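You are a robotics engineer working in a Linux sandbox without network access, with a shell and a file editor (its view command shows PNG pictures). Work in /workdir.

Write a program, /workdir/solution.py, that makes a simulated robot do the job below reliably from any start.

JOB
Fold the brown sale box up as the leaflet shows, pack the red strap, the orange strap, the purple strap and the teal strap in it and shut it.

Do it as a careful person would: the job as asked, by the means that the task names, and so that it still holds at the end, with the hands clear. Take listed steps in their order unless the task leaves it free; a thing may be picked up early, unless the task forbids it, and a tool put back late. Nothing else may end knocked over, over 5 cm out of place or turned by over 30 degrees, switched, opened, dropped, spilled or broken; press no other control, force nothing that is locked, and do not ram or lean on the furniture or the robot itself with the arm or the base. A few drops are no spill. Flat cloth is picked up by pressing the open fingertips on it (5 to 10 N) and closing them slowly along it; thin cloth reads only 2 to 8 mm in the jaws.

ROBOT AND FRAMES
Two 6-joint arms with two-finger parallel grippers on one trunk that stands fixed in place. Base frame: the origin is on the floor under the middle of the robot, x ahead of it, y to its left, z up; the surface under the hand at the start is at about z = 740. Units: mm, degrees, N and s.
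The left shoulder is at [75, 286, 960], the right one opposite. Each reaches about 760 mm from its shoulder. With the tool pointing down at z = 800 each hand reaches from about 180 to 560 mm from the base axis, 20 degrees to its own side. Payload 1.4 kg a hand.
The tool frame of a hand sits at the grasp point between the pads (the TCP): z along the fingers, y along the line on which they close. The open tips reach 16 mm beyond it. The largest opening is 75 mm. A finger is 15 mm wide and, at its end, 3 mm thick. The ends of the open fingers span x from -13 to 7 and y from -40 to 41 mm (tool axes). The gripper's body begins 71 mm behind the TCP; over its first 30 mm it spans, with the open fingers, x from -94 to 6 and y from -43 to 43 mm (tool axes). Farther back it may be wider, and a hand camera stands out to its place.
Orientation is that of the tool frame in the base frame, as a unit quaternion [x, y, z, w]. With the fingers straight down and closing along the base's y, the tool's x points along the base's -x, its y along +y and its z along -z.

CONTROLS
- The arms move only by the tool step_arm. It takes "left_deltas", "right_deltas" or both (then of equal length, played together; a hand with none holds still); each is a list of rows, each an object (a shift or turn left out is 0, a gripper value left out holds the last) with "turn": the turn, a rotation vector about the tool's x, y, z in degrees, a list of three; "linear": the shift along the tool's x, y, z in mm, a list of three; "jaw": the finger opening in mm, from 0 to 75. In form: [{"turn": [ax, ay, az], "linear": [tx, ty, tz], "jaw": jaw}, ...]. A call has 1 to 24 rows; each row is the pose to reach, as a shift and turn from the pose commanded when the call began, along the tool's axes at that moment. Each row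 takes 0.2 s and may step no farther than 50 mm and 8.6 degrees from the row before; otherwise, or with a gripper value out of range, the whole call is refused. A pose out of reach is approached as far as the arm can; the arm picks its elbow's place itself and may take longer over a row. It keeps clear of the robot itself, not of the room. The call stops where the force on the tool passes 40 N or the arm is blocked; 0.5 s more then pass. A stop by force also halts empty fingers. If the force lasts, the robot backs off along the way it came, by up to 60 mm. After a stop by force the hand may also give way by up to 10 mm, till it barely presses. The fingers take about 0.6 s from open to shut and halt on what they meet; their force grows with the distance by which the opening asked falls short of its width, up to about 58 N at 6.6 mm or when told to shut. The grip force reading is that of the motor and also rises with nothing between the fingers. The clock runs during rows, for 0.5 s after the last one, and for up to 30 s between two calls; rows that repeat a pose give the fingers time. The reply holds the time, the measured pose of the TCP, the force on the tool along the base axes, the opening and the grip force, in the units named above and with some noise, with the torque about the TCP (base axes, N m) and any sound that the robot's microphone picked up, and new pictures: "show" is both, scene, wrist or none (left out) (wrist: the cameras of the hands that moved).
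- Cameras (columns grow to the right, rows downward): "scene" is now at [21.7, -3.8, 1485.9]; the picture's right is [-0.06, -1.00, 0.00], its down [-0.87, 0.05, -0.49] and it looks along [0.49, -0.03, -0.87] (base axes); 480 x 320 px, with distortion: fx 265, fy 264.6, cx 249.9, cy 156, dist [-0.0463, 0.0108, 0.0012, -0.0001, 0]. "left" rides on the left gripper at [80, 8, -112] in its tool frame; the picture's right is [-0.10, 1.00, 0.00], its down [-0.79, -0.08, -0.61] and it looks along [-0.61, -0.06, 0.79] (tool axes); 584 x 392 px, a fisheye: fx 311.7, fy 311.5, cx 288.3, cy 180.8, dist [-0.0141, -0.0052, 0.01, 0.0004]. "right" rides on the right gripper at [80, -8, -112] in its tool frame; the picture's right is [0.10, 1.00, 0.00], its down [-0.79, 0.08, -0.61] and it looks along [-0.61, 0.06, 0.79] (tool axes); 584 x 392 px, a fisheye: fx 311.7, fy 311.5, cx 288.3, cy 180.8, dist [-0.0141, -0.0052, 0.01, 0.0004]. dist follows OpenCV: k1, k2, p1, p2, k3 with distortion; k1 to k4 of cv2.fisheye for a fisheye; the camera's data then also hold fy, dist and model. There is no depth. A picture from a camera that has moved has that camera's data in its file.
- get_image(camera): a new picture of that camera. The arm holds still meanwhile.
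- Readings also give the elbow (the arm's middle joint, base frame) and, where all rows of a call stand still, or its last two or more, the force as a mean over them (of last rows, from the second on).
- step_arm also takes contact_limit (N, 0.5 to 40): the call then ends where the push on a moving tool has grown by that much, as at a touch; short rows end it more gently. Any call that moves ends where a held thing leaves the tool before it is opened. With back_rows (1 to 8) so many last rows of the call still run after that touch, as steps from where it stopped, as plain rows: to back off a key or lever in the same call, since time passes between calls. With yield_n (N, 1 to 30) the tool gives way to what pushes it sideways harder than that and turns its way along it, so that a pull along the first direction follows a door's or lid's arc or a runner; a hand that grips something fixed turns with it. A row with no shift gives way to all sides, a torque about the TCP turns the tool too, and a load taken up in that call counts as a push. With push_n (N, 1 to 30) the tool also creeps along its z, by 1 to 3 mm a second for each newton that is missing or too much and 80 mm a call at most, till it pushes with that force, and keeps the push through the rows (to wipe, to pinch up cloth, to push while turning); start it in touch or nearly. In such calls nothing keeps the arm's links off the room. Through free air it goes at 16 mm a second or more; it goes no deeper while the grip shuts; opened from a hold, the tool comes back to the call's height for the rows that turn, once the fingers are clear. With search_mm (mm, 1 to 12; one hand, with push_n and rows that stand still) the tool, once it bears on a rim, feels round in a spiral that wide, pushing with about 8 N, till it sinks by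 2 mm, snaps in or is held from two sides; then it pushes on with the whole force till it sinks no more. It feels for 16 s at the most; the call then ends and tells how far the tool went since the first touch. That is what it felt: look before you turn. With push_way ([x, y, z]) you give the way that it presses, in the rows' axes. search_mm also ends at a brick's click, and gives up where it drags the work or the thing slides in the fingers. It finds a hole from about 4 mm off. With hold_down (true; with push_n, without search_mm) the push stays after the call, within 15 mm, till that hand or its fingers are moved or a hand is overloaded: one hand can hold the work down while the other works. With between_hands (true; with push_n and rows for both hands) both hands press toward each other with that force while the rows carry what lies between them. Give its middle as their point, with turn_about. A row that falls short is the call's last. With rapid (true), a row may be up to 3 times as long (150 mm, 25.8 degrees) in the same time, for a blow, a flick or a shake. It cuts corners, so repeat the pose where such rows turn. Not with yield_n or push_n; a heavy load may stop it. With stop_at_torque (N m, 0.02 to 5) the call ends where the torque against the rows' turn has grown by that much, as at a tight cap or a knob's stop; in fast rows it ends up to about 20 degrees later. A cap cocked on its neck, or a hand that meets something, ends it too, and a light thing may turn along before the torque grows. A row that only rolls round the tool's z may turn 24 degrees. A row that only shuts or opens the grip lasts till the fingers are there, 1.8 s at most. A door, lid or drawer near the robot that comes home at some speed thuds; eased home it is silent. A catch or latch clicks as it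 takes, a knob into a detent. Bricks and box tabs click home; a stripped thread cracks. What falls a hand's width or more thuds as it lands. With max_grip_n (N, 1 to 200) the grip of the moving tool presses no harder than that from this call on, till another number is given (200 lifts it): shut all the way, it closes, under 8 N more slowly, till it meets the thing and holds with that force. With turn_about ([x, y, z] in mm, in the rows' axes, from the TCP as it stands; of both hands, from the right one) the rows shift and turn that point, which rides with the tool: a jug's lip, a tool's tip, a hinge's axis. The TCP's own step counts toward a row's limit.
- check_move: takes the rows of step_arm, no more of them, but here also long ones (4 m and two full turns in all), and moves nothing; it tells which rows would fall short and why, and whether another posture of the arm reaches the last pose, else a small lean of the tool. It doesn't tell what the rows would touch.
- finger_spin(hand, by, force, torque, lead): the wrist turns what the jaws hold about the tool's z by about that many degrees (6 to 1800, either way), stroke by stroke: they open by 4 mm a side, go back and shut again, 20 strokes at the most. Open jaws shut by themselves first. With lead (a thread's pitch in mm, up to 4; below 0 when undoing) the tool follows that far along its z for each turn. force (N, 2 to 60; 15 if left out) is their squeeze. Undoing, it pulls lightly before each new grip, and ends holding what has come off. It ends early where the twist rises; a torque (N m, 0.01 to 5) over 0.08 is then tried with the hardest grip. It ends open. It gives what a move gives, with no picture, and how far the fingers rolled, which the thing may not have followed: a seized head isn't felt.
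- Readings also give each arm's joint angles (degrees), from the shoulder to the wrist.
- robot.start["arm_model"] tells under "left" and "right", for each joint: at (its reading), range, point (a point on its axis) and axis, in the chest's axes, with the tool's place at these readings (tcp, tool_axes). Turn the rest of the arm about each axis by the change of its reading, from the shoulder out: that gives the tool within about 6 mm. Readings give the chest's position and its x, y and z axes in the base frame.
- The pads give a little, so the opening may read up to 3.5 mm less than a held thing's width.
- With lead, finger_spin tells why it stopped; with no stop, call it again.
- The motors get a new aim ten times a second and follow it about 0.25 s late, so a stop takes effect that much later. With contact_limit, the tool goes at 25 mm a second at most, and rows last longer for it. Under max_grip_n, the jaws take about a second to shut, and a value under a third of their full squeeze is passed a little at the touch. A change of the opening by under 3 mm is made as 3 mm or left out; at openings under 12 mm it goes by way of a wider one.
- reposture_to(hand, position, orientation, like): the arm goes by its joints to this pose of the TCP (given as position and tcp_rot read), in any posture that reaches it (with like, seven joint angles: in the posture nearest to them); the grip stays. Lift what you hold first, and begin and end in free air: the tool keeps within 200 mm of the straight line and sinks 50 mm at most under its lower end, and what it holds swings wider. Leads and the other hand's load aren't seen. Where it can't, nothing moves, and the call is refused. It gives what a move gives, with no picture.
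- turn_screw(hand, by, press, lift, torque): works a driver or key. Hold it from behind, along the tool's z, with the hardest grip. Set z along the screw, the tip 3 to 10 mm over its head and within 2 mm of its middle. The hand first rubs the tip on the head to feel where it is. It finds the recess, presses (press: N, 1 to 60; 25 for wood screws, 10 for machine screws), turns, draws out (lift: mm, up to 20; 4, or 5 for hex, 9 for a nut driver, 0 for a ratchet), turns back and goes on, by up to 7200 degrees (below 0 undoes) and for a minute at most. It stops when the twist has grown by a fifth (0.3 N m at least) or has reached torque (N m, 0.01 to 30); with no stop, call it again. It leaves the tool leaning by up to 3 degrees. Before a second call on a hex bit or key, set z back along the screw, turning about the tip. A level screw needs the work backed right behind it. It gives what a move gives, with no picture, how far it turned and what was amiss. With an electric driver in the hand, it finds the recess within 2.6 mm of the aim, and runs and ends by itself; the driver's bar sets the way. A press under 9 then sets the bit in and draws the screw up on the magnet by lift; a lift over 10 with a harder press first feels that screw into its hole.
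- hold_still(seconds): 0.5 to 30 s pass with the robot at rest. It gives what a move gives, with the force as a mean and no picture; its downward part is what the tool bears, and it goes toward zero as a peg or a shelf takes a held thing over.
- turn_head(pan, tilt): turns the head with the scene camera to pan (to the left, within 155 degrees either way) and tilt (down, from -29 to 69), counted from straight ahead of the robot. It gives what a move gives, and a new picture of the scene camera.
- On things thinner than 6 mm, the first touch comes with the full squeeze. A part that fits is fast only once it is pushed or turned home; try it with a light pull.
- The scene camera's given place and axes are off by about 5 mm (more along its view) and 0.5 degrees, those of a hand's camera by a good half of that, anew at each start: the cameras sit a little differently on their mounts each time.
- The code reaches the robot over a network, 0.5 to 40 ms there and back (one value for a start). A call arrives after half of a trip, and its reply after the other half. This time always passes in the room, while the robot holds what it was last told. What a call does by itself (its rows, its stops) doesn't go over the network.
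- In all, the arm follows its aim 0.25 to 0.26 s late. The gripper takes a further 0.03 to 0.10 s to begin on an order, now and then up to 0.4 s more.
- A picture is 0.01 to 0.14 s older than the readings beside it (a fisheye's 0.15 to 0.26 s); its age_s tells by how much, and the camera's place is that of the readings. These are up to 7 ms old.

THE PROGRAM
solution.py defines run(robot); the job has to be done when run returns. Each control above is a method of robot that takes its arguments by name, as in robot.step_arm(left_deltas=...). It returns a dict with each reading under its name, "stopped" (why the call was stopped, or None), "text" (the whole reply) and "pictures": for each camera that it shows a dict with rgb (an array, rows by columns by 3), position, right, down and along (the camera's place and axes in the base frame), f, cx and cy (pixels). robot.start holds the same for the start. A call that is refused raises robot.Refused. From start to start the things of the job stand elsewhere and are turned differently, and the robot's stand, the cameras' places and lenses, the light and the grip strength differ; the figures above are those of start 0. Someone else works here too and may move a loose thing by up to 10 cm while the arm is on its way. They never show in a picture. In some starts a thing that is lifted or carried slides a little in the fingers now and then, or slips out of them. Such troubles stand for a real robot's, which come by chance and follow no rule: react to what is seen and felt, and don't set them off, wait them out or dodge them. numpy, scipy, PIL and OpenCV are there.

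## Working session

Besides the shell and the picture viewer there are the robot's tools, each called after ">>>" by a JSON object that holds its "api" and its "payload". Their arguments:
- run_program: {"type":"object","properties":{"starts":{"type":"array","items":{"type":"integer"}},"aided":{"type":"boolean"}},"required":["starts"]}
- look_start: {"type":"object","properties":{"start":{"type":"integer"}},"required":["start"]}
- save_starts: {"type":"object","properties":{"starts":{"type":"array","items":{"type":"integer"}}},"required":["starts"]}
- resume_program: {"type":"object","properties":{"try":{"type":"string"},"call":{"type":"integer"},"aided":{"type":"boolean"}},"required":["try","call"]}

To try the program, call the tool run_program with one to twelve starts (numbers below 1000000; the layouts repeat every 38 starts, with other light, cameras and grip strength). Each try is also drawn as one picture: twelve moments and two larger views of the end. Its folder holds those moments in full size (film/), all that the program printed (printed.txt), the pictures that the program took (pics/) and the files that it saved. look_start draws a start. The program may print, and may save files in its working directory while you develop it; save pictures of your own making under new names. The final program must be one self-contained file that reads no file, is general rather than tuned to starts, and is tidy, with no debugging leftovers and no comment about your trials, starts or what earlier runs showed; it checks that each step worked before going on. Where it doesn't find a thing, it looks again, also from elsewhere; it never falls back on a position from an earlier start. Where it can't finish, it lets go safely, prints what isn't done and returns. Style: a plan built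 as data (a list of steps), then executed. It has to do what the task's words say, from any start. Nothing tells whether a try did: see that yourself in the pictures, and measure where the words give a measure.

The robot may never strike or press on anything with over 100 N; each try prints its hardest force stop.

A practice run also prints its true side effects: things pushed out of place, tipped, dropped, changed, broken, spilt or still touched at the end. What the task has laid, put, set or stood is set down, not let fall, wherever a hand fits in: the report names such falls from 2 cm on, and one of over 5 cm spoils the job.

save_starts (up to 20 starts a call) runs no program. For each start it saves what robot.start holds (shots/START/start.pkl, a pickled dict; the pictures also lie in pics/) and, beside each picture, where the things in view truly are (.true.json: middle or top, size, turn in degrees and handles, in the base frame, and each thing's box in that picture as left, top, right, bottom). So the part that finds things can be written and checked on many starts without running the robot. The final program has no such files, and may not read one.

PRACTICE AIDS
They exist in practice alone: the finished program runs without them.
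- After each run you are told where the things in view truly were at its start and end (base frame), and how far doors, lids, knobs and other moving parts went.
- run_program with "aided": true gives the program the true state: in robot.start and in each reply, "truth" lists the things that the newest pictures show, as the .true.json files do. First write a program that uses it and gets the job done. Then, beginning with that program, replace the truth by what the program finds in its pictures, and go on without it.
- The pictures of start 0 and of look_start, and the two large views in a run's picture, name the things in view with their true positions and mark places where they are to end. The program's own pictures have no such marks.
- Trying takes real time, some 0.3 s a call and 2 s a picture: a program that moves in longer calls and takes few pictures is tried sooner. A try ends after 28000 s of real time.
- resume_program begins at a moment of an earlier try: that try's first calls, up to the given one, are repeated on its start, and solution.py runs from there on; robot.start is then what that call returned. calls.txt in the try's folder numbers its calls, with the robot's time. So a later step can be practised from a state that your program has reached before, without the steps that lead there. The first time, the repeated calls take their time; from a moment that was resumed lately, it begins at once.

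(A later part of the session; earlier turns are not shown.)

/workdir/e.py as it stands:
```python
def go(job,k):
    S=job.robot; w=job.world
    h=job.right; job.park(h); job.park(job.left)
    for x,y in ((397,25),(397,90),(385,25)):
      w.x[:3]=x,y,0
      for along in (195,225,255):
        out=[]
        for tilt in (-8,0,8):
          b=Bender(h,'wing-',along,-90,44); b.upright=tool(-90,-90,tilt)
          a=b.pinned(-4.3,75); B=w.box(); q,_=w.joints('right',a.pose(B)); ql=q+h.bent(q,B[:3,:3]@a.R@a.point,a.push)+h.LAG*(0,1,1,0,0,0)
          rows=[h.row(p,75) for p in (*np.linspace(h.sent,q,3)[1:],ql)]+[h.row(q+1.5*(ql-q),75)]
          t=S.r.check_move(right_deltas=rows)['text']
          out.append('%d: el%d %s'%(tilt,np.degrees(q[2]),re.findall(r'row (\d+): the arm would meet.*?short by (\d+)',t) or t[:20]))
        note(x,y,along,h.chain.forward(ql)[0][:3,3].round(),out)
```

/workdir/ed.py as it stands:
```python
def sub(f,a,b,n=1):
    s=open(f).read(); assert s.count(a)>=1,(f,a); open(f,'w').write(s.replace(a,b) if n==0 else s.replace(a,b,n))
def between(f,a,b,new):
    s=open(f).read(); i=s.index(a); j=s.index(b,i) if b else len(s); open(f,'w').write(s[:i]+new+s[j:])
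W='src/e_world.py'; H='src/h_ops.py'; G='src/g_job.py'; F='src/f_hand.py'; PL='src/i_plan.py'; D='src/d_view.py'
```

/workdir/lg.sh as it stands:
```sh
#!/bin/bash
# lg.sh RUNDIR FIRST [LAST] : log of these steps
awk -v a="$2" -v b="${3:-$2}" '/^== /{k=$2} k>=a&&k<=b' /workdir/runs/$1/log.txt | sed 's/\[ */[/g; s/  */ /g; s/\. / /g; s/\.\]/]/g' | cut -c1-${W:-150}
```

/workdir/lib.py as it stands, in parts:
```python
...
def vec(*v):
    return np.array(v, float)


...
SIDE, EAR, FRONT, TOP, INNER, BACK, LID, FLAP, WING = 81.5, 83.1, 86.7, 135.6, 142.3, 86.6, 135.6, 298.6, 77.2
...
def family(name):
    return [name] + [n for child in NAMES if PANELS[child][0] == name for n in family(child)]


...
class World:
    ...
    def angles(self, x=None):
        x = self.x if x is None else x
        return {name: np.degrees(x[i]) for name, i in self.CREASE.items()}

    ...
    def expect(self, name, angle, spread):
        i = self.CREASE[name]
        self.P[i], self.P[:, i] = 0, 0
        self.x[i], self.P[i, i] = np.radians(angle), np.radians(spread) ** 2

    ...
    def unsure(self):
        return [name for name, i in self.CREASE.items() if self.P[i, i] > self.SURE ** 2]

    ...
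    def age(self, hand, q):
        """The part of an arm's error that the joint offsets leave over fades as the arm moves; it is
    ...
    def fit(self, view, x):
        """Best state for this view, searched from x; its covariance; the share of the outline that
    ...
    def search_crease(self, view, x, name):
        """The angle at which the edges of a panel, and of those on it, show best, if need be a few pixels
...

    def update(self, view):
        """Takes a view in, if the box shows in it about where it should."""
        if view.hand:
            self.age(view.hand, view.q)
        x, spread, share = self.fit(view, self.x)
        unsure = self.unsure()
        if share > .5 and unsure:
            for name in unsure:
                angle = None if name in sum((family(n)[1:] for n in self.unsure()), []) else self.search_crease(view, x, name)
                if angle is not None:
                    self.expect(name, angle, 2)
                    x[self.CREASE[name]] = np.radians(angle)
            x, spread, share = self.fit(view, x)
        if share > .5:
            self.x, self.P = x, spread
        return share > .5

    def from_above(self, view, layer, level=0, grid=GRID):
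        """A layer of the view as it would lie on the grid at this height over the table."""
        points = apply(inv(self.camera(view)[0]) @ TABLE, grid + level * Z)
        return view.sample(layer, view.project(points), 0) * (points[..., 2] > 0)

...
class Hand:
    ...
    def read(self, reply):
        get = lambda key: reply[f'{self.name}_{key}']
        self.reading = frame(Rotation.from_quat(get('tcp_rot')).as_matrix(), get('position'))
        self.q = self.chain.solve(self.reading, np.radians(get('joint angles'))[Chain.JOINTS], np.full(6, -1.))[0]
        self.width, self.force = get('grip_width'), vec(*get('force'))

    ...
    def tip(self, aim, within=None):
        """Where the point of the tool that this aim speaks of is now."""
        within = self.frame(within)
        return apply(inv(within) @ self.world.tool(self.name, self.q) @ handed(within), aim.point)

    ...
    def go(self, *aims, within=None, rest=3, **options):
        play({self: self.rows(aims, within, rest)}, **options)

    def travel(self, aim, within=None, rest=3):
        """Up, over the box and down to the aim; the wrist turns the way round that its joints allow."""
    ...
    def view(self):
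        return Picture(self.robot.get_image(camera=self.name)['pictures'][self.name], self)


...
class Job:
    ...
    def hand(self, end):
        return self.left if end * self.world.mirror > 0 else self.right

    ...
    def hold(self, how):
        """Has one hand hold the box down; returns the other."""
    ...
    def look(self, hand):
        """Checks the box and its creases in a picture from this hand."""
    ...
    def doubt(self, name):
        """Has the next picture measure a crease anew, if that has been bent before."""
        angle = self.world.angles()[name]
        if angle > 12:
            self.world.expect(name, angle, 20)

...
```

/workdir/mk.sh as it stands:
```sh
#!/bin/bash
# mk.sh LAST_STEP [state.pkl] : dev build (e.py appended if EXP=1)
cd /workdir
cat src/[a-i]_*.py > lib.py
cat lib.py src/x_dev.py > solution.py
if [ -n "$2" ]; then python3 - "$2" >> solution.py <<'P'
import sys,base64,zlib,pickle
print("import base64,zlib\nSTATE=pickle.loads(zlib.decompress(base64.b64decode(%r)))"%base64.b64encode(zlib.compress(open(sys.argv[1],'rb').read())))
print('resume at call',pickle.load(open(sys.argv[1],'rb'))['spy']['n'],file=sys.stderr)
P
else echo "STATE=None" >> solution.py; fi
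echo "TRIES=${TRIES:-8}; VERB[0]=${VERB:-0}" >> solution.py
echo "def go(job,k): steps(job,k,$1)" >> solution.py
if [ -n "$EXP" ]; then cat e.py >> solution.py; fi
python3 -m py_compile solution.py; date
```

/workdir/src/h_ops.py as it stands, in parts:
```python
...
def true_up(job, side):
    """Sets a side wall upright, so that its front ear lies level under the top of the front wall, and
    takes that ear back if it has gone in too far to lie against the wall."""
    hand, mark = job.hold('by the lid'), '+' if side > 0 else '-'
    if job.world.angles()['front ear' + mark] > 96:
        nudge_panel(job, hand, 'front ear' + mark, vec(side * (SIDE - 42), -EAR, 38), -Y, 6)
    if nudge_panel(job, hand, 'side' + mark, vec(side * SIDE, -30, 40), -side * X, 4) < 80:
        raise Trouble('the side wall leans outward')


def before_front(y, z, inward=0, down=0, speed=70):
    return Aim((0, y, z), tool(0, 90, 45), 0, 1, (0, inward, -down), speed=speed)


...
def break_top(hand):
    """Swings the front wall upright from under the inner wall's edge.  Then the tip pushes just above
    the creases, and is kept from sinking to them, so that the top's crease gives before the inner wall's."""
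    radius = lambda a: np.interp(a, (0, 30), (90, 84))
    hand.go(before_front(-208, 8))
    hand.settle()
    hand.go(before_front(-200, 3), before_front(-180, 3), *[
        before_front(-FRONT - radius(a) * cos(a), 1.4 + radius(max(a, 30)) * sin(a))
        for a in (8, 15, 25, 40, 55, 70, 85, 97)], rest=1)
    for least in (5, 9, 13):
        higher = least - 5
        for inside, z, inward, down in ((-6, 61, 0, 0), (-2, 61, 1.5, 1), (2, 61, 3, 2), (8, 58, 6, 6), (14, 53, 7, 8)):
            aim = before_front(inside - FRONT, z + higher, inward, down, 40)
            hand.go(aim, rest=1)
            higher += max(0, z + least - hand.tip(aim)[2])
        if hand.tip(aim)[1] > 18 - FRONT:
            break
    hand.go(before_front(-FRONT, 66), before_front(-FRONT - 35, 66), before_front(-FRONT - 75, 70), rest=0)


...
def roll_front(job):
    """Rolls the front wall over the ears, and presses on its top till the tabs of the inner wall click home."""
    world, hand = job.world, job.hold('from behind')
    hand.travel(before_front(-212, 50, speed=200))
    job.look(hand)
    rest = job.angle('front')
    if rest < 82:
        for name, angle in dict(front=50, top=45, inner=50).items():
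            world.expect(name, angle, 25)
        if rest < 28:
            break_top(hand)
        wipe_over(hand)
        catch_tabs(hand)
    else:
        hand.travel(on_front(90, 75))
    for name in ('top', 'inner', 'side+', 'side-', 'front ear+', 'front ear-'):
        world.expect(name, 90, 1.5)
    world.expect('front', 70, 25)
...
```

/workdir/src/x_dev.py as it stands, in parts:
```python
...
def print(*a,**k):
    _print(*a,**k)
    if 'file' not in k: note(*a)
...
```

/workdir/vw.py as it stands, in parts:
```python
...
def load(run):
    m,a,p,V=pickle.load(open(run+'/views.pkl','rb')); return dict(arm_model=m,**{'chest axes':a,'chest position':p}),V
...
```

>>> {"api": "resume_program", "payload": {"try": "126_start37", "call": 288, "aided": true}}

```text
start 37: the program ran to its end; ended at 773 s after 140 calls; force stops 0; side effects: sale box is still touched; picture: runs/127_start37/film.png
truly, at the start (base frame, mm): brown sale box middle [364.0, -117.0, 741.0], turned 6.0 degrees; red strap middle [320.0, 326.0, 750.0], turned -91.0 degrees; brown sale box inside top [364.0, -115.0, 743.0], turned 6.0 degrees; orange strap middle [523.0, 296.0, 750.0], turned -63.0 degrees; purple strap middle [385.0, -386.0, 750.0], turned 156.0 degrees; teal strap middle [530.0, -378.0, 750.0], turned 23.0 degrees; brown sale box inner wall middle [382.0, -283.0, 741.0], turned to -0.0 degrees (shut 90.0, open 0.0); brown sale box wall top middle [379.0, -255.0, 741.0], turned to -0.0 degrees (shut 90.0, open 0.0); brown sale box front wall middle [376.0, -228.0, 741.0], turned to -0.0 degrees (shut 90.0, open 0.0); brown sale box left front ear middle [271.0, -240.0, 741.0], turned to -0.0 degrees (shut 90.0, open 0.0); brown sale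 box right front ear middle [482.0, -218.0, 741.0], turned to -0.0 degrees (shut 90.0, open 0.0); brown sale box left lid wing middle [246.0, 92.0, 741.0], turned to 0.0 degrees (shut 90.0, open 0.0); brown sale box left back ear middle [247.0, -18.0, 741.0], turned to 0.0 degrees (shut 90.0, open 0.0); brown sale box lid middle [341.0, 99.0, 741.0], turned to 0.0 degrees (shut 90.0, open 0.0); brown sale box back wall middle [353.0, -6.0, 741.0], turned to -0.0 degrees (shut 90.0, open 0.0); brown sale box lid flap middle [331.0, 200.0, 741.0], turned to 0.0 degrees (shut 90.0, open 0.0)
truly, at the end (base frame, mm): brown sale box middle [394.0, -136.0, 741.0], turned -4.0 degrees; red strap middle [320.0, 326.0, 750.0], turned -91.0 degrees; brown sale box inside top [395.0, -135.0, 743.0], turned -4.0 degrees; purple strap middle [315.0, -387.0, 750.0], turned 153.0 degrees; teal strap middle [530.0, -378.0, 750.0], turned 23.0 degrees; brown sale box left back ear middle [344.0, -54.0, 768.0], turned to 98.8 degrees (shut 90.0, open 0.0); brown sale box right back ear middle [455.0, -56.0, 767.0], turned to 88.7 degrees (shut 90.0, open 0.0); brown sale box back wall middle [402.0, -25.0, 741.0], turned to 0.0 degrees (shut 90.0, open 0.0); brown sale box left side middle [312.0, -131.0, 766.0], turned to 86.5 degrees (shut 90.0, open 0.0); brown sale box right side middle [477.0, -142.0, 766.0], turned to 86.8 degrees (shut 90.0, open 0.0); brown sale box wall top middle [387.0, -253.0, 784.0], turned to 33.1 degrees (shut 90.0, open 0.0); brown sale box inner wall middle [387.0, -247.0, 811.0], turned to 17.4 degrees (shut 90.0, open 0.0); brown sale box front wall middle [388.0, -238.0, 761.0], turned to 52.6 degrees (shut 90.0, open 0.0); brown sale box left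 front ear middle [335.0, -213.0, 768.0], turned to 95.5 degrees (shut 90.0, open 0.0); brown sale box right front ear middle [443.0, -224.0, 768.0], turned to 86.8 degrees (shut 90.0, open 0.0); brown sale box lid middle [409.0, 81.0, 741.0], turned to -0.0 degrees (shut 90.0, open 0.0)
truly, parts that move: brown sale box inner wall turns from 90 (shut) to 0 (open) degrees: -0 at the start, -0 to 40.7 on the way, 17.4 at the end; brown sale box wall top turns from 90 (shut) to 0 (open) degrees: -0 at the start, -0 to 61.6 on the way, 33.1 at the end; brown sale box front wall turns from 90 (shut) to 0 (open) degrees: -0 at the start, -0.1 to 92.3 on the way, 52.6 at the end; brown sale box left front ear turns from 90 (shut) to 0 (open) degrees: -0 at the start, -30.5 to 164 on the way, 95.5 at the end; brown sale box right front ear turns from 90 (shut) to 0 (open) degrees: -0 at the start, -28.6 to 162 on the way, 86.8 at the end; brown sale box left lid wing turns from 90 (shut) to 0 (open) degrees: 0 at the start, 0 to 0.1 on the way, 0.1 at the end; brown sale box left back ear turns from 90 (shut) to 0 (open) degrees: 0 at the start, -30.8 to 172 on the way, 98.8 at the end; brown sale box lid turns from 90 (shut) to 0 (open) degrees: 0 at the start, 0 to 0.7 on the way, -0 at the end
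Trouble in "roll the front wall over the ears and lock it": the inner wall does not go down
Trouble in "roll the front wall over the ears and lock it": the box is not where it was
Trouble in "roll the front wall over the ears and lock it": the box is not where it was
Trouble in "roll the front wall over the ears and lock it": the box is not where it was
Trouble in "roll the front wall over the ears and lock it": the box is not where it was
Trouble in "roll the front wall over the ears and lock it": the box is not where it was
Trouble in "roll the front wall over the ears and lock it": the box is not where it was
Trouble in "roll the front wall over the ears and lock it": the box is not where it was
FAILED 12 roll the front wall over the ears and lock it
```

```bash
cd /workdir && W=200 ./lg.sh 127_start37 12
```

```text
== 12 roll the front wall over the ears and lock it | call 288 t512 
 v0 l 0.91 box [392.5 -136.2 -3.5] err [-0.5 -3.2 -0.5] | off: T 15(1) I 0(15)
 294 l d[-3.1 5.6 -4.8] F[-2 3 22] w75 g0 
 v1 r 0.87 box [391.8 -135.1 -3.4] err [-1.2 -2.1 -0.4] | off: T 15(1) I 0(15)
 300 r d[0.7 -5.2 -2 ] F[4 -3 -0] w0 g13 I 27 T 10 F 80 FE- 88 FE+ 88 S- 84
 301 r d[-3.7 -1.3 -0.5] F[-2 -0 1] w0 g13 I 19 T 6 F 82
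 302 r d[-2.3 -1 -0.7] F[-1 -2 -0] w0 g13 
 303 r d[-2.1 1.5 -1 ] F[2 -3 -3] w0 g13 F 90
 304 r d[-2 0.2 -1.7] F[-1 -5 7] w0 g13 I 25 T 13 F 91 FE- 95 FE+ 97
 305 r d[-1.9 -2.9 1.3] F[1 -10 12] w0 g14 I 27 T 19 FE- 108 FE+ 124
 306 r d[0.7 -1.6 2.9] F[-1 0 -0] w0 g14 I 19 T 7 F 81 FE- 96 FE+ 88
 307 r d[-1.4 -0.6 -0 ] F[3 -3 -1] w0 g13 F 83
 308 r d[-2.5 2.4 -1.5] F[3 -3 -1] w0 g14 F 89
 309 r d[-2.9 1.8 -3.7] F[1 -4 7] w0 g13 I 25 T 13 F 91 FE+ 98
 310 r d[-3.1 -0.2 -2.5] F[2 -7 8] w0 g14 I 30 T 19 FE- 108 FE+ 119 S+ 85
 311 r d[0.2 -0.1 1.7] F[-1 1 -1] w0 g13 I 20 T 8 F 80 FE- 96 FE+ 88
 312 r d[-0.7 -0.3 -0.4] F[3 -4 -0] w0 g13 
 313 r d[-3.6 2.5 -2.3] F[1 -2 -1] w0 g13 F 87
 314 r d[-4 3.2 -5.3] F[1 -2 4] w0 g14 I 24 T 13 F 91 FE+ 95
 315 r d[-4.1 1.4 -5.7] F[2 -5 7] w0 g13 I 31 T 18 FE- 102 FE+ 106
 316 r d[-0 -0.3 -1.5] F[-2 2 1] w0 g13 I 18 T 7 F 51 FE- 96 FE+ 87
 317 r d[-2.7 2 -0.6] F[1 -3 -1] w57 g0 I 22 T 11 F 91 FE+ 92
 318 r d[-1.7 -6.5 -5 ] F[2 -5 1] w53 g0 I 31 T 18 FE- 106 FE+ 108
 319 r d[-1.9 -8 -3 ] F[2 -6 4] w48 g0 I 36 T 26 F 92 FE- 112 FE+ 115
 320 r d[-1.7 -8.5 -1.9] F[2 -4 5] w44 g0 T 48
 321 r d[-1.3 -9.2 4.5] F[-0 -5 6] w40 g0 T 54 FE+ 113
 322 r d[-1.5 -8.2 11.5] F[-3 -6 14] w36 g0 T 57
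 323 r d[-1 -6.3 23.5] F[-3 -5 20] w33 g0 I 34
 324 r d[-1.2 0.1 34.5] F[-1 -3 23] w26 g0 T 59
Trouble in "roll the front wall over the ears and lock it": the inner wall does not go down
 v2 s 0.99/0.95 box [394.2 -135.3 -3.8] err [1.2 -2.3 0.2] F 39(53) T 62(33) I 60(17) | off: FE- 80(96)
 v3 l 0.91 box [393.2 -136 -3.7] err [0.2 -3 0.3] | off: F 39(53) T 62(33) I 60(17) FE- 80(96)
 336 l d[-4.3 5.7 -5.5] F[-1 2 23] w75 g0 
 v4 r 0.42 FAIL box [393.2 -136 -3.7] err [0.2 -3 0.3] | off: F 39(53) T 62(33) I 60(17) FE- 80(96)
 v5 r 0.24 FAIL box [393.2 -136 -3.7] err [0.2 -3 0.3] | off: F 39(53) T 62(33) I 60(17) FE- 80(96)
Trouble in "roll the front wall over the ears and lock it": the box is not where it was
 v6 s 0.95 box [394.4 -136.1 -3.9] err [1.4 -2.1 0.1] | off: F 38(53) T 63(33) I 61(17) FE- 80(96)
 v7 l 0.87 box [393.8 -136.6 -3.8] err [0.8 -2.6 0.2] | off: F 38(53) T 63(33) I 61(17) FE- 80(96)
 351 l d[-4 5 -5.1] F[-2 3 23] w75 g0 
 v8 r 0.41 FAIL box [393.8 -136.6 -3.8] err [0.8 -2.6 0.2] | off: F 38(53) T 63(33) I 61(17) FE- 80(96)
 v9 r 0.24 FAIL box [393.8 -136.6 -3.8] err [0.8 -2.6 0.2] | off: F 38(53) T 63(33) I 61(17) FE- 80(96)
Trouble in "roll the front wall over the ears and lock it": the box is not where it was
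 v10 s 0.94 box [394.6 -136.4 -3.9] err [0.6 -2.4 0.1] | off: F 37(53) T 64(33) I 61(17) FE- 80(96)
 v11 l 0.88 box [394.1 -137 -3.8] err [0.1 -3 0.2] | off: F 37(53) T 64(33) I 61(17) FE- 80(96)
 365 l d[-3.9 6.9 -5.7] F[2 1 22] w75 g0 
 v12 r 0.39 FAIL box [394.1 -137 -3.8] err [0.1 -2 0.2] | off: F 37(53) T 64(33) I 61(17) FE- 80(96)
 v13 r 0.24 FAIL box [394.1 -137 -3.8] err [0.1 -2 0.2] | off: F 37(53) T 64(33) I 61(17) FE- 80(96)
Trouble in "roll the front wall over the ears and lock it": the box is not where it was
 v14 s 0.94 box [394.8 -137 -4 ] err [0.8 -2 0 ] | off: F 36(53) T 64(33) I 62(17) FE- 80(96)
 v15 l 0.84 box [394.3 -137.6 -3.8] err [0.3 -2.6 0.2] | off: F 36(53) T 65(33) I 63(17) FE- 80(96)
 381 l d[-3.6 6.5 -4.4] F[-3 2 22] w75 g0 
 v16 r 0.42 FAIL box [394.3 -137.6 -3.8] err [0.3 -2.6 0.2] | off: F 36(53) T 65(33) I 63(17) FE- 80(96)
 v17 r 0.23 FAIL box [394.3 -137.6 -3.8] err [0.3 -2.6 0.2] | off: F 36(53) T 65(33) I 63(17) FE- 80(96)
Trouble in "roll the front wall over the ears and lock it": the box is not where it was
 v18 s 0.94 box [395.1 -137.4 -4 ] err [1.1 -2.4 -0 ] | off: F 36(53) T 65(33) I 63(17) FE- 80(96)
 v19 l 0.93 box [394.9 -138 -3.9] err [0.9 -3 0.1] | off: F 36(53) T 65(33) I 63(17) FE- 80(96)
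 395 l d[-3.8 5.9 -5.1] F[-1 1 21] w75 g0 
 v20 r 0.40 FAIL box [394.9 -138 -3.9] err [0.9 -3 0.1] | off: F 36(53) T 65(33) I 63(17) FE- 80(96)
 v21 r 0.23 FAIL box [394.9 -138 -3.9] err [0.9 -3 0.1] | off: F 36(53) T 65(33) I 63(17) FE- 80(96)
Trouble in "roll the front wall over the ears and lock it": the box is not where it was
 v22 s 0.94 box [395.4 -137.9 -4 ] err [1.4 -1.9 0 ] | off: F 36(53) T 66(33) I 63(17) FE- 80(96)
 v23 l 0.81 box [395.1 -138.2 -4 ] err [1.1 -2.2 0 ] | off: F 36(53) T 66(33) I 63(17) FE- 80(96)
 410 l d[-4.4 6.4 -5.8] F[0 -0 21] w75 g0 
 v24 r 0.40 FAIL box [395.1 -138.2 -4 ] err [1.1 -2.2 0 ] | off: F 36(53) T 66(33) I 63(17) FE- 80(96)
 v25 r 0.23 FAIL box [395.1 -138.2 -4 ] err [1.1 -2.2 0 ] | off: F 36(53) T 66(33) I 63(17) FE- 80(96)
Trouble in "roll the front wall over the ears and lock it": the box is not where it was
 v26 s 0.94 box [395.4 -138.2 -4 ] err [1.4 -2.2 -0 ] | off: F 35(53) T 66(33) I 63(17) FE- 80(96)
 v27 l 0.89 box [395.3 -138.4 -3.7] err [1.3 -2.4 0.3] | off: F 35(53) T 66(33) I 63(17) FE- 80(96)
 426 l d[-3.8 6.2 -4.6] F[-3 4 24] w75 g0 
 v28 r 0.37 FAIL box [395.3 -138.4 -3.7] err [1.3 -2.4 0.3] | off: F 35(53) T 66(33) I 63(17) FE- 80(96)
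 v29 r 0.31 FAIL box [395.3 -138.4 -3.7] err [1.3 -2.4 0.3] | off: F 35(53) T 66(33) I 63(17) FE- 80(96)
Trouble in "roll the front wall over the ears and lock it": the box is not where it was
FAILED 12 roll the front wall over the ears and lock it
```

```bash
cd /workdir; cat > sd.py <<'E'
import glob,re,sys,pickle
for d in sorted(sum((glob.glob('runs/%s_start*'%p) for p in sys.argv[1:]),[])):
    out=[]
    try:
        for k in (5,10,12):
            r=pickle.load(open(d+'/s%02d.pkl'%k,'rb'))['spy']['raw']; out.append('s%d S %.0f %.0f FE %.0f %.0f'%(k,r['side-'],r['side+'],r['front ear-'],r['front ear+']))
        L=open(d+'/log.txt').read().split('== 12')[1].split('\n== ')[0]
    except Exception as e: continue
    fe=[int(x) for x in re.findall(r'FE[+-] (\d+)(?![\d(])',L)]; s=[int(x) for x in re.findall(r' S[+-] (\d+)(?![\d(])',L)]
    print(d[5:].replace('start',''),' | '.join(out),'I0 %.0f'%r['inner'],'maxFE',max(fe,default=0),'S',s[:6])
E
python3 sd.py 120 121 124 125 126; W=170 ./lg.sh 126_start37 3 4
```

```text
120_10 s5 S 88 87 FE -14 -13 | s10 S 86 84 FE 87 92 | s12 S 89 88 FE 87 78 I0 20 maxFE 110 S [84, 88, 90, 90]
120_12 s5 S 88 87 FE -14 -11 | s10 S 92 89 FE 87 87 | s12 S 88 87 FE 87 87 I0 22 maxFE 93 S [90, 90]
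120_24 s5 S 89 86 FE -16 -10 | s10 S 91 89 FE 90 88 | s12 S 89 87 FE 90 88 I0 18 maxFE 93 S [89, 90, 88]
120_5 s5 S 88 87 FE -17 -12 | s10 S 91 85 FE 89 87 | s12 S 88 87 FE 89 87 I0 22 maxFE 99 S [89]
120_8 s5 S 88 86 FE -14 -10 | s10 S 90 89 FE 90 88 | s12 S 88 86 FE 90 88 I0 22 maxFE 93 S [89, 90, 88]
121_10 s5 S 87 87 FE -13 -13 | s10 S 86 85 FE 87 93 | s12 S 88 88 FE 87 93 I0 18 maxFE 115 S [86, 86, 89, 89]
121_13 s5 S 88 87 FE -14 -13 | s10 S 92 90 FE 89 88 | s12 S 88 88 FE 89 88 I0 22 maxFE 90 S [89, 90]
121_14 s5 S 86 87 FE -12 -11 | s10 S 91 89 FE 92 87 | s12 S 87 87 FE 76 87 I0 18 maxFE 114 S [83, 85, 89, 89]
121_15 s5 S 87 86 FE -13 -11 | s10 S 91 89 FE 89 86 | s12 S 88 87 FE 89 86 I0 18 maxFE 93 S [89, 90, 90, 89, 88]
121_18 s5 S 87 83 FE -14 -8 | s10 S 90 89 FE 89 88 | s12 S 88 84 FE 89 88 I0 18 maxFE 116 S [86, 90, 90, 88, 88]
121_3 s5 S 87 87 FE -13 -13 | s10 S 90 89 FE 90 88 | s12 S 88 88 FE 90 88 I0 21 maxFE 93 S [90, 90]
124_0 s5 S 87 87 FE -14 -11 | s10 S 92 89 FE 88 87 | s12 S 88 87 FE 88 87 I0 19 maxFE 104 S [90, 90, 88, 88]
124_16 s5 S 88 86 FE -15 -11 | s10 S 91 89 FE 89 87 | s12 S 88 87 FE 89 87 I0 20 maxFE 96 S [90, 90, 88, 88]
124_2 s5 S 88 86 FE -15 -10 | s10 S 92 89 FE 92 88 | s12 S 88 87 FE 92 88 I0 22 maxFE 92 S [89, 90]
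124_4 s5 S 87 87 FE -14 -13 | s10 S 90 89 FE 89 87 | s12 S 88 88 FE 89 87 I0 20 maxFE 92 S [90, 90]
124_6 s5 S 87 87 FE -14 -11 | s10 S 92 89 FE 89 87 | s12 S 88 87 FE 89 87 I0 20 maxFE 98 S [90, 90, 89]
124_7 s5 S 87 87 FE -13 -12 | s10 S 91 89 FE 89 87 | s12 S 88 87 FE 89 87 I0 19 maxFE 99 S [90, 90, 88, 88]
124_9 s5 S 88 87 FE -15 -13 | s10 S 92 89 FE 88 87 | s12 S 88 88 FE 88 87 I0 15 maxFE 100 S [90, 90, 88, 88]
125_19 s5 S 87 86 FE -14 -10 | s10 S 91 90 FE 89 88 | s12 S 87 86 FE 89 88 I0 20 maxFE 94 S [90, 90]
125_22 s5 S 87 85 FE -14 -11 | s10 S 90 88 FE 89 87 | s12 S 87 85 FE 89 87 I0 21 maxFE 95 S [88, 89, 89]
125_25 s5 S 88 86 FE -14 -11 | s10 S 91 90 FE 89 87 | s12 S 88 87 FE 89 87 I0 18 maxFE 111 S [89, 90, 90, 88, 88]
125_26 s5 S 87 87 FE -13 -12 | s10 S 91 88 FE 89 94 | s12 S 88 88 FE 89 76 I0 20 maxFE 108 S [84, 85, 87, 89, 89]
125_27 s5 S 87 87 FE -14 -12 | s10 S 92 89 FE 89 88 | s12 S 87 88 FE 89 88 I0 20 maxFE 92 S [90, 90]
125_28 s5 S 87 87 FE -14 -12 | s10 S 89 89 FE 89 88 | s12 S 87 87 FE 89 88 I0 21 maxFE 106 S [90, 90, 88]
125_29 s5 S 87 88 FE -13 -15 | s10 S 91 91 FE 89 87 | s12 S 88 88 FE 89 87 I0 22 maxFE 0 S []
125_30 s5 S 87 86 FE -13 -10 | s10 S 92 89 FE 88 87 | s12 S 88 86 FE 88 87 I0 20 maxFE 94 S [89, 90]
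126_29 s5 S 88 86 FE -13 -10 | s10 S 92 91 FE 92 88 | s12 S 88 87 FE 92 88 I0 20 maxFE 96 S [89, 90, 88]
126_31 s5 S 87 86 FE -14 -10 | s10 S 91 91 FE 90 88 | s12 S 88 86 FE 90 88 I0 21 maxFE 105 S [89, 90, 88]
126_32 s5 S 87 86 FE -14 -10 | s10 S 91 90 FE 89 88 | s12 S 87 87 FE 89 88 I0 20 maxFE 97 S [90, 90]
126_34 s5 S 86 86 FE -12 -10 | s10 S 91 89 FE 89 85 | s12 S 87 87 FE 89 85 I0 20 maxFE 103 S [85, 87, 89, 89]
126_35 s5 S 88 87 FE -15 -11 | s10 S 92 89 FE 89 86 | s12 S 88 87 FE 89 86 I0 24 maxFE 92 S [90, 90, 88, 88]
126_36 s5 S 88 86 FE -14 -11 | s10 S 91 88 FE 88 86 | s12 S 88 87 FE 88 86 I0 20 maxFE 95 S [90, 90, 88]
126_37 s5 S 87 86 FE -12 -11 | s10 S 90 89 FE 96 87 | s12 S 87 87 FE 79 87 I0 15 maxFE 171 S [84, 72, 72, 70, 69, 69]
== 3 fold the far side up | call 64 t94 
 v15 l 1.00 box [391.3 -126.3 -0.2] err [0.3 -4.3 -0.2] 
 70 l d[-3.2 3.8 -2.1] F[-0 0 17] w75 g0 
 v16 r 1.00 box [392.7 -125.2 0.3] err [1.7 -3.2 0.3] 
 v17 r 1.00 box [393.1 -123.2 -0.1] err [2.1 -1.2 -0.1] 
 79 r d[-1.2 0.3 -4.1] F[-7 -1 28] w74 g0 
 trim 0.0 elbow 69
 80 r d[3.3 2.2 -5.7] F[4 1 22] w63 g8 S+ 5
 82 r d[-7.6 2.8 -12.5] F[8 1 22] w47 g0 S+ 16
 83 r d[1 1.1 -0.8] F[-8 -3 -1] w75 g0 S+ 18
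 v18 r 1.00/0.97 box [394 -122.9 -0.5] err [4 -0.9 0.5] S+ 18(18) 
 92 r d[-2.5 1 -7.8] F[3 2 26] w75 g0 
 93 r d[-1.4 3.2 -6 ] F[3 1 22] w67 g7 
 95 r d[-6.7 3.2 -13.2] F[9 1 20] w50 g7 S+ 76
 96 r d[1 0.7 -0.1] F[-10 -4 -1] w75 g0 S+ 36
 v19 r 1.00/1.00 box [393.4 -122.5 -0.3] err [3.4 -0.5 0.7] S+ 34(36) 
 106 r d[-5.1 1.3 -6.6] F[1 1 26] w75 g0 
 107 r d[-3.9 2.2 -5.1] F[1 -0 23] w60 g3 S+ 49
 109 r d[-15.8 2.3 -13 ] F[2 2 28] w26 g0 S+ 125
 110 r d[-1.7 -0.9 -4.7] F[-8 -3 -1] w74 g0 S+ 65
 v20 r 1.00/0.98 box [394.6 -122.9 -0.4] err [4.6 -0.9 0.6] S+ 66(65) 
 114 r d[3 0 -0.2] F[7 1 6] w0 g0 FE+ -3 S+ 137 BE+ -3
 115 r d[-2 0.3 -6.6] F[6 0 20] w0 g0 FE+ -18 S+ 145 BE+ -18
 116 r d[-1.8 -2.5 -0.5] F[4 2 -1] w75 g0 FE+ -5 S+ 81 BE+ -5
 v21 r 1.00/1.00 box [392.1 -123 -0.4] err [3.1 -1 0.6] S+ 82(81) FE+ ?(-5) BE+ ?(-5) 
 120 r d[1.1 0.1 1.5] F[8 1 6] w0 g30 FE+ -9 S+ 141 BE+ -9
 121 r d[-4.6 0.4 -6.3] F[6 0 25] w0 g30 FE+ -29 S+ 149 BE+ -29
 122 r d[-0.5 -3 -0.4] F[3 1 -0] w75 g0 FE+ -11 S+ 86 BE+ -11
 v22 r 0.98/0.96 box [391.4 -122 -0.4] err [2.4 1 0.6] S+ 87(86) FE+ ?(-11) BE+ -18(-11) 
== 4 fold the near side up | call 123 t209 
 chk right hand would fall short: row 3 (row 3: the arm would meet the robot's body; short by 4.0 mm and 0.0 degrees; no clear posture reaches the last pose from here; it
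 chk right hand would fall short: row 3 (row 3: the arm would meet the robot's body; short by 9.0 mm and 0.0 degrees; no clear posture reaches the last pose from here; it
 v23 r 0.95/0.95 box [390.7 -119.4 -0.6] err [1.7 3.6 0.4] FE+ ?(-11) | off: BE+ -17(-11)
 v24 r 0.91/0.91 box [391 -119.2 -0.8] err [2 3.8 0.2] FE+ ?(-11) 
 134 r d[-8.3 0.9 -5.7] F[6 -0 28] w74 g0 
 trim 8.0 elbow 125
 135 r d[-4.5 0.9 -3.5] F[-2 1 26] w69 g7 S- 5
 136 r d[-3.8 -4.6 -1.7] F[-7 -1 26] w53 g6 S- 54
 chk right hand would fall short: row 1 (row 1: the arm would meet the other arm; short by 26.0 mm and 3.0 degrees; no clear posture reaches the last pose from here; it d
 !! stop 138 stopped in row 1 (right hand): the held thing left the tool; the commanded 
 !! stop 139 stopped (left hand): the arm was blocked (arm near the other arm); the comm l [392.8, 28.4, 758.8] F[-0.1, 0.6, 0.0]
 142 r d[-0.6 -0.4 0.6] F[2 2 0] w75 g0 S- 23
 v25 r 0.84/0.91 box [392.1 -120.7 -0.8] err [3.1 3.3 0.2] FE+ ?(-11) S- 24(23) 
 148 r d[-3.4 2.3 -5.4] F[-0 0 27] w75 g0 
 149 r d[-0.6 3.3 -3.7] F[-2 1 27] w71 g14 
 150 r d[0.5 -3.2 -2.6] F[-3 -1 25] w42 g0 S- 97
 chk right hand would fall short: row 1, 2, 3 (row 1: the arm would meet the other arm; short by 23.0 mm and 3.0 degrees; another posture of the arm reaches the last pose
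 152 r d[-0.7 -1.5 0.1] F[1 3 -1] w75 g0 S- 47
 v26 r 0.98/0.99 box [391.8 -120.9 -0.9] err [2.8 3.1 0.1] FE+ ?(-11) S- 48(47) 
 162 r d[-5.6 -0.7 -5.4] F[-2 1 28] w75 g0 
 163 r d[-3.6 0.8 -4 ] F[-0 1 26] w58 g2 S- 61
 164 r d[-1.3 -3.1 -1.9] F[-1 0 24] w18 g9 FE- -12 BE- -12 S- 141
 chk right hand would fall short: row 1, 2, 3 (row 1: the arm would meet the other arm; short by 9.0 mm and 1.0 degrees; another posture of the arm reaches the last pose)
 166 r d[-0.7 -1.7 0.5] F[2 2 0] w75 g0 FE- -1 BE- -1 S- 74
 v27 r 1.00/0.95 box [391.6 -120.2 -0.9] err [2.6 3.8 0.1] FE+ ?(-11) S- 74(74) 
 171 r d[-4.5 -1.6 4.7] F[-9 -2 6] w0 g45 FE- -5 BE- -5 S- 138
 172 r d[-4.2 0.3 -0.6] F[-4 1 24] w0 g45 FE- -24 BE- -24 S- 148
 174 r d[1.6 0.5 -1 ] F[-2 -2 1] w75 g0 FE- -8 BE- -8 S- 84
 v28 r 0.77/1.00 box [391.3 -120.3 -1 ] err [2.3 3.7 -0 ] FE+ ?(-11) S- 83(84) FE- ?(-8) BE- ?(-8) 
 179 r d[-3.4 -0.5 3.1] F[-7 0 6] w0 g34 FE- -12 BE- -12 S- 142
 180 r d[-3.8 1.7 -2.5] F[-4 1 27] w0 g34 FE- -30 BE- -31 S- 150
 182 r d[0.7 -0.7 -1.2] F[-3 -1 -0] w74 g0 FE- -12 BE- -12 S- 87
 v29 r 0.77/1.00 box [391.1 -120.8 -0.9] err [1.1 3.2 0.1] FE+ ?(-11) S- 87(87) FE- ?(-12) BE- ?(-12) 
```

```bash
cd /workdir && python3 - <<'E'
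from ed import *
between(H,"    for least in (5, 9, 13):","    hand.go(before_front(-FRONT, 66)","""    for farther in (0, 6, 12):
        higher = .7 * farther
        for inside, z, inward, down in ((-6, 61, 0, 0), (2, 61, 3, 2), (8, 58, 6, 6), (14, 53, 7, 8)):
            aim = before_front(inside + farther - FRONT, z + higher, inward, down, 40)
            hand.go(aim, rest=1)
            higher += max(0, z + 5 + .5 * farther - hand.tip(aim)[2])
        if hand.tip(aim)[1] > 18 + farther - FRONT:
            break
""")
sub(H,"vec(side * (SIDE - 42), -EAR, 38), -Y, 6)","vec(side * (SIDE - 42), -EAR, 38), -Y, 0)")
between(W,"    def update(self, view):","    def from_above(","""    def update(self, view):
        \"\"\"Takes a view in, if the box shows in it about where it should; unsure creases are searched for.\"\"\"
        if view.hand:
            self.age(view.hand, view.q)
        x, spread, share = self.fit(view, self.x)
        if share <= .5:
            return False
        if self.unsure():
            found = x.copy()
            for name in self.unsure():
                on_unsure = any(name in family(other)[1:] for other in self.unsure())
                angle = None if on_unsure else self.search_crease(view, found, name)
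                if angle is not None:
                    self.expect(name, angle, 2)
                    found[self.CREASE[name]] = np.radians(angle)
            *better, share = self.fit(view, found)
            x, spread = better if share > .5 else (x, spread)
        self.x, self.P = x, spread
        return True

""")
sub(H,"""    world, hand = job.world, job.hold('from behind')
    hand.travel(before_front(-212, 50, speed=200))
    job.look(hand)
    rest = job.angle('front')
""","""    world, hand = job.world, job.hold('from behind')
    hand.travel(before_front(-212, 50, speed=200))
    if world.angles()['front'] > 12:
        for name in family('front'):
            job.doubt(name)
    job.look(hand)
    rest = job.angle('front')
""")
E
./mk.sh 12 runs/126_start37/s12.pkl
```

```text
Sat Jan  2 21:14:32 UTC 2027resume at call 288
```

>>> {"api": "resume_program", "payload": {"try": "126_start37", "call": 288, "aided": true}}

```text
start 37: the program ran to its end; ended at 815 s after 161 calls; force stops 0; side effects: sale box is still touched; picture: runs/128_start37/film.png
truly, at the start (base frame, mm): brown sale box middle [364.0, -117.0, 741.0], turned 6.0 degrees; red strap middle [320.0, 326.0, 750.0], turned -91.0 degrees; brown sale box inside top [364.0, -115.0, 743.0], turned 6.0 degrees; orange strap middle [523.0, 296.0, 750.0], turned -63.0 degrees; purple strap middle [385.0, -386.0, 750.0], turned 156.0 degrees; teal strap middle [530.0, -378.0, 750.0], turned 23.0 degrees; brown sale box inner wall middle [382.0, -283.0, 741.0], turned to -0.0 degrees (shut 90.0, open 0.0); brown sale box wall top middle [379.0, -255.0, 741.0], turned to -0.0 degrees (shut 90.0, open 0.0); brown sale box front wall middle [376.0, -228.0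, 741.0], turned to -0.0 degrees (shut 90.0, open 0.0); brown sale box left front ear middle [271.0, -240.0, 741.0], turned to -0.0 degrees (shut 90.0, open 0.0); brown sale box right front ear middle [482.0, -218.0, 741.0], turned to -0.0 degrees (shut 90.0, open 0.0); brown sale box left lid wing middle [246.0, 92.0, 741.0], turned to 0.0 degrees (shut 90.0, open 0.0); brown sale box left back ear middle [247.0, -18.0, 741.0], turned to 0.0 degrees (shut 90.0, open 0.0); brown sale box lid middle [341.0, 99.0, 741.0], turned to 0.0 degrees (shut 90.0, open 0.0); brown sale box back wall middle [353.0, -6.0, 741.0], turned to -0.0 degrees (shut 90.0, open 0.0); brown sale box lid flap middle [331.0, 200.0, 741.0], turned to 0.0 degrees (shut 90.0, open 0.0)
truly, at the end (base frame, mm): brown sale box middle [398.0, -121.0, 741.0], turned 0.0 degrees; brown sale box inside top [398.0, -120.0, 743.0], turned 0.0 degrees; orange strap middle [523.0, 296.0, 750.0], turned -63.0 degrees; purple strap middle [315.0, -387.0, 750.0], turned 153.0 degrees; teal strap middle [530.0, -378.0, 750.0], turned 23.0 degrees; brown sale box wall top middle [398.0, -205.0, 791.0], turned to 87.2 degrees (shut 90.0, open 0.0); brown sale box left back ear middle [343.0, -42.0, 766.0], turned to 98.8 degrees (shut 90.0, open 0.0); brown sale box right back ear middle [452.0, -37.0, 766.0], turned to 88.7 degrees (shut 90.0, open 0.0); brown sale box back wall middle [398.0, -10.0, 741.0], turned to 0.0 degrees (shut 90.0, open 0.0); brown sale box inner wall middle [398.0, -201.0, 767.0], turned to 92.0 degrees (shut 90.0, open 0.0); brown sale box front wall middle [398.0, -208.0, 766.0], turned to 89.4 degrees (shut 90.0, open 0.0); brown sale box left side middle [316.0, -121.0,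 766.0], turned to 89.1 degrees (shut 90.0, open 0.0); brown sale box right side middle [480.0, -121.0, 766.0], turned to 89.1 degrees (shut 90.0, open 0.0); brown sale box right front ear middle [451.0, -205.0, 766.0], turned to 89.6 degrees (shut 90.0, open 0.0); brown sale box left front ear middle [346.0, -205.0, 766.0], turned to 89.6 degrees (shut 90.0, open 0.0); brown sale box lid middle [398.0, 96.0, 741.0], turned to -0.0 degrees (shut 90.0, open 0.0)
truly, parts that move: brown sale box inner wall turns from 90 (shut) to 0 (open) degrees: -0 at the start, -0 to 105.9 on the way, 92 at the end; brown sale box wall top turns from 90 (shut) to 0 (open) degrees: -0 at the start, -0 to 97.6 on the way, 87.2 at the end; brown sale box front wall turns from 90 (shut) to 0 (open) degrees: -0 at the start, -0.1 to 92.9 on the way, 89.4 at the end; brown sale box left front ear turns from 90 (shut) to 0 (open) degrees: -0 at the start, -30.5 to 164 on the way, 89.6 at the end; brown sale box right front ear turns from 90 (shut) to 0 (open) degrees: -0 at the start, -28.6 to 162 on the way, 89.6 at the end; brown sale box left lid wing turns from 90 (shut) to 0 (open) degrees: 0 at the start, 0 to 0.1 on the way, 0.1 at the end; brown sale box left back ear turns from 90 (shut) to 0 (open) degrees: 0 at the start, -30.8 to 172 on the way, 98.8 at the end; brown sale box lid turns from 90 (shut) to 0 (open) degrees: 0 at the start, 0 to 0.7 on the way, -0 at the end
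Trouble in "roll the front wall over the ears and lock it": the inner wall does not go down
Trouble in "roll the front wall over the ears and lock it": the box is not where it was
Trouble in "roll the front wall over the ears and lock it": the box is not where it was
Trouble in "roll the front wall over the ears and lock it": the box is not where it was
Trouble in "roll the front wall over the ears and lock it": the box is not where it was
Trouble in "roll the front wall over the ears and lock it": the box is not where it was
```

```bash
cd /workdir && W=200 ./lg.sh 128_start37 12 | head -70
```

```text
== 12 roll the front wall over the ears and lock it | call 288 t512 
 v0 l 0.90 box [392.4 -136.1 -3.5] err [-0.6 -4.1 -0.5] | off: T 15(1) I 0(15)
 295 l d[-3 5.7 -4.7] F[-2 1 22] w75 g0 
 v1 r 0.85 box [391 -134.6 -3.3] err [-2 -2.6 -0.3] | off: T 15(1) I 0(15)
 301 r d[1.1 -4.1 -1.1] F[3 -3 1] w0 g14 I 27 T 10 F 81 FE- 88 FE+ 89 S- 84
 302 r d[-3.5 -1.3 -2 ] F[-2 -1 2] w0 g13 I 19 T 6 F 83
 303 r d[-2.2 1.5 -2.9] F[4 -3 -2] w0 g13 F 90 FE- 90
 304 r d[-2.4 -0.5 -3.5] F[1 -6 7] w0 g14 I 25 T 12 FE- 94 FE+ 95
 305 r d[-2.4 -3.3 -0.4] F[2 -9 11] w0 g14 I 28 T 17 F 92 FE- 108 FE+ 123
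 306 r d[0.3 -0.6 2.1] F[-1 0 -1] w0 g13 I 19 T 6 F 87 FE- 96 FE+ 89
 307 r d[1.4 -1 -1.2] F[4 -5 1] w0 g13 I 21 T 9 F 91 FE+ 94
 308 r d[1.3 -2.7 -3.9] F[1 -7 7] w0 g14 I 28 T 16 FE- 104 FE+ 110 S+ 85
 309 r d[1.2 -4.8 -4.2] F[3 -8 8] w0 g13 I 30 T 27 F 93 FE- 119 FE+ 131
 310 r d[1.4 -2.3 -1.3] F[0 -0 -2] w0 g13 I 20 T 12 F 89 FE- 96 FE+ 89 S- 83
 311 r d[1.6 -1.9 -3.9] F[4 -4 -2] w0 g12 I 22 T 16 F 91 FE+ 97
 312 r d[0.8 -2.6 -7 ] F[2 -5 6] w0 g13 I 29 T 23 FE- 104 FE+ 108
 313 r d[0.9 -4.3 -8.8] F[2 -6 6] w0 g14 I 33 T 33 F 93 FE- 116 FE+ 126
 314 r d[0 -0.4 -1.6] F[-3 4 0] w0 g14 I 18 T 13 F 52 FE- 96 FE+ 87 S+ 84
 315 r d[-2.5 3.2 -0.2] F[3 -3 -2] w57 g0 T 16 F 91 FE+ 91
 316 r d[-2 -5.1 -6 ] F[2 -5 0] w53 g0 I 27 T 26 FE- 103 FE+ 106
 317 r d[-1.7 -7.4 -3.4] F[3 -5 4] w49 g0 I 32 T 31 F 92 FE- 108 FE+ 112
 318 r d[-1.7 -8.1 -2 ] F[3 -4 5] w45 g0 I 34 T 49
 319 r d[-1.5 -9.3 5.3] F[-1 -3 6] w40 g0 T 53 FE- 109
 320 r d[-1.6 -8.2 11.7] F[-2 -4 14] w36 g0 T 55
 321 r d[-1.3 -6.2 23.7] F[-2 -5 19] w33 g0 
 322 r d[-1.2 0.3 34.7] F[-2 -4 24] w26 g0 T 58 S- 85
Trouble in "roll the front wall over the ears and lock it": the inner wall does not go down
 v2 s 1.00/0.95 box [393.8 -135.1 -3.8] err [0.8 -2.1 0.2] F 38(53) T 62(33) I 60(17) | off: FE- 80(96)
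 v3 l 0.87 box [392.9 -135.7 -3.7] err [-0.1 -2.7 0.3] | off: F 38(53) T 62(33) I 60(17) FE- 80(96)
 334 l d[-3.1 5.8 -4.3] F[-2 3 22] w75 g0 
 v4 r 0.31 FAIL box [392.9 -135.7 -3.7] err [-0.1 -2.7 0.3] F ?(53) T ?(33) I ?(17) | off: FE- 80(96)
 v5 r 0.15 FAIL box [392.9 -135.7 -3.7] err [-0.1 -2.7 0.3] F ?(53) T ?(33) I ?(17) | off: FE- 80(96)
Trouble in "roll the front wall over the ears and lock it": the box is not where it was
 v6 s 0.99/0.95 box [394.2 -136.1 -3.9] err [1.2 -2.1 0.1] F 39(53) T 64(33) I 54(17) | off: FE- 80(96)
 v7 l 0.88 box [393.5 -136.4 -3.7] err [0.5 -2.4 0.3] | off: F 39(53) T 64(33) I 54(17) FE- 80(96)
 350 l d[-5.4 7 -6.1] F[-1 0 23] w75 g0 
 v8 r 0.30 FAIL box [393.5 -136.4 -3.7] err [-0.5 -2.4 0.3] F ?(53) T ?(33) I ?(17) | off: FE- 80(96)
 v9 r 0.14 FAIL box [393.5 -136.4 -3.7] err [-0.5 -2.4 0.3] F ?(53) T ?(33) I ?(17) | off: FE- 80(96)
Trouble in "roll the front wall over the ears and lock it": the box is not where it was
 v10 s 0.99/0.95 box [394.9 -137.4 -3.9] err [0.9 -2.4 0.1] F 40(53) T 64(33) I 51(17) | off: FE- 80(96)
 v11 l 0.82 box [394.2 -137.4 -3.7] err [0.2 -2.4 0.3] | off: F 40(53) T 64(33) I 51(17) FE- 80(96)
 365 l d[-4 6.4 -6 ] F[0 0 22] w75 g0 
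 v12 r 0.31 FAIL box [394.2 -137.4 -3.7] err [0.2 -2.4 0.3] F ?(53) T ?(33) I ?(17) | off: FE- 80(96)
 v13 r 0.14 FAIL box [394.2 -137.4 -3.7] err [0.2 -2.4 0.3] F ?(53) T ?(33) I ?(17) | off: FE- 80(96)
Trouble in "roll the front wall over the ears and lock it": the box is not where it was
 v14 s 0.99/0.95 box [395 -137.7 -4 ] err [1 -2.7 0 ] F 40(53) T 65(33) I 48(17) | off: FE- 80(96)
 v15 l 0.79 box [394.5 -137.5 -3.7] err [0.5 -2.5 0.3] | off: F 40(53) T 65(33) I 48(17) FE- 80(96)
 380 l d[-3.4 8.4 -5.8] F[-1 -0 22] w75 g0 
 v16 r 0.28 FAIL box [394.5 -137.5 -3.7] err [0.5 -2.5 0.3] F ?(53) T ?(33) I ?(17) | off: FE- 80(96)
 v17 r 0.13 FAIL box [394.5 -137.5 -3.7] err [0.5 -2.5 0.3] F ?(53) T ?(33) I ?(17) | off: FE- 80(96)
Trouble in "roll the front wall over the ears and lock it": the box is not where it was
 v18 s 0.99/0.95 box [395.5 -138.3 -4 ] err [0.5 -2.3 0 ] F 40(53) T 66(33) I 47(17) | off: FE- 80(96)
 v19 l 0.80 box [395.3 -138.6 -3.8] err [0.3 -2.6 0.2] | off: F 40(53) T 66(33) I 47(17) FE- 80(96)
 394 l d[-4.5 6.4 -6.2] F[-1 0 21] w75 g0 
 v20 r 0.27 FAIL box [395.3 -138.6 -3.8] err [0.3 -2.6 0.2] F ?(53) T ?(33) I ?(17) | off: FE- 80(96)
 v21 r 0.14 FAIL box [395.3 -138.6 -3.8] err [0.3 -2.6 0.2] F ?(53) T ?(33) I ?(17) | off: FE- 80(96)
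Trouble in "roll the front wall over the ears and lock it": the box is not where it was
 v22 s 0.99/0.93 box [395.8 -139.4 -4 ] err [0.8 -3.4 0 ] F 41(53) T 66(33) I 46(17) | off: FE- 80(96)
 v23 r 0.89 box [394.8 -140.6 -4 ] err [-0.2 -4.6 0 ] | off: F 42(53) T 69(33) I 45(17) FE- 80(96)
 v24 l 0.78 box [394.6 -137.9 -3.8] err [-0.4 -1.9 0.2] | off: F 41(53) T 69(33) I 47(17) FE- 80(96)
 v25 r 0.77 box [398 -129.3 -0.3] err [-0 -8.3 -0.3] | off: F 41(52) T 70(32) I 47(17) FE- 80(96)
 v26 l 0.82 box [396.9 -123.3 0.1] err [-1.1 -2.3 0.1] | off: F 40(52) T 71(32) I 47(17) FE- 80(96)
 v27 l 0.90 box [397.4 -124.1 0.1] err [-0.6 -3.1 0.1] | off: F 40(52) T 71(32) I 47(17) FE- 80(96)
 423 l d[-4.2 7.1 -5.3] F[-2 2 22] w75 g0 
 v28 r 0.59/0.65 box [401.7 -125.5 -1 ] err [3.7 -4.5 -1 ] F 69(52) T ?(32) I ?(17) | off: FE- 80(96)
 426 r d[-2.8 4.1 0.3] F[3 -3 -0] w56 g0 T 34 F 79 FE+ 88
 427 r d[-2.9 1.8 -5.6] F[4 -2 -0] w53 g0 I 20 T 40 F 88
 428 r d[-2.8 0.2 -5 ] F[4 -2 1] w49 g0 I 23 T 46 FE+ 90
 429 r d[-2.5 -0.9 -4.1] F[3 -1 2] w45 g0 I 29 T 57 F 91 FE+ 93
 430 r d[-2.3 -1.7 -1 ] F[-1 -0 4] w41 g1 I 32 T 66
```

```bash
cd /workdir && python3 vw.py runs/128_start37 2,3,4,23,28,29; W=200 ./lg.sh 128_start37 12 | tail -n +71 | head -30
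```

```text
 431 r d[-2.3 -1.3 0.5] F[-1 -1 5] w36 g0 I 36 T 77 FE+ 94
 432 r d[-3.3 2.4 -1.8] F[-3 1 5] w33 g0 T 97 FE- 93 FE+ 92 S- 90 S+ 90
 433 r d[-2.8 3.5 -1 ] F[-3 -1 4] w26 g1 I 56
 434 r d[-1.9 10.8 1.5] F[5 2 -1] w18 g35 I 78 T 86 F 89 FE- 90 FE+ 90
 437 r d[-2.5 6.8 5.2] F[-1 -1 15] w18 g7 I 79
 438 r d[-1.6 6.1 2 ] F[0 2 -2] w9 g43 I 106 T 74 S- 88 S+ 88
 !! heard: click, click
 441 r d[-2.3 2.2 3.3] F[-0 -1 14] w10 g8 I 100 T 80
 v29 r 0.70/0.81 box [398.9 -123.2 0.1] err [0.9 -2.2 0.1] F 89(90) | off: T 90(80) I 90(99)
 448 r d[-1.6 -0.6 -4.9] F[1 0 22] w0 g11 I 92 T 87
```

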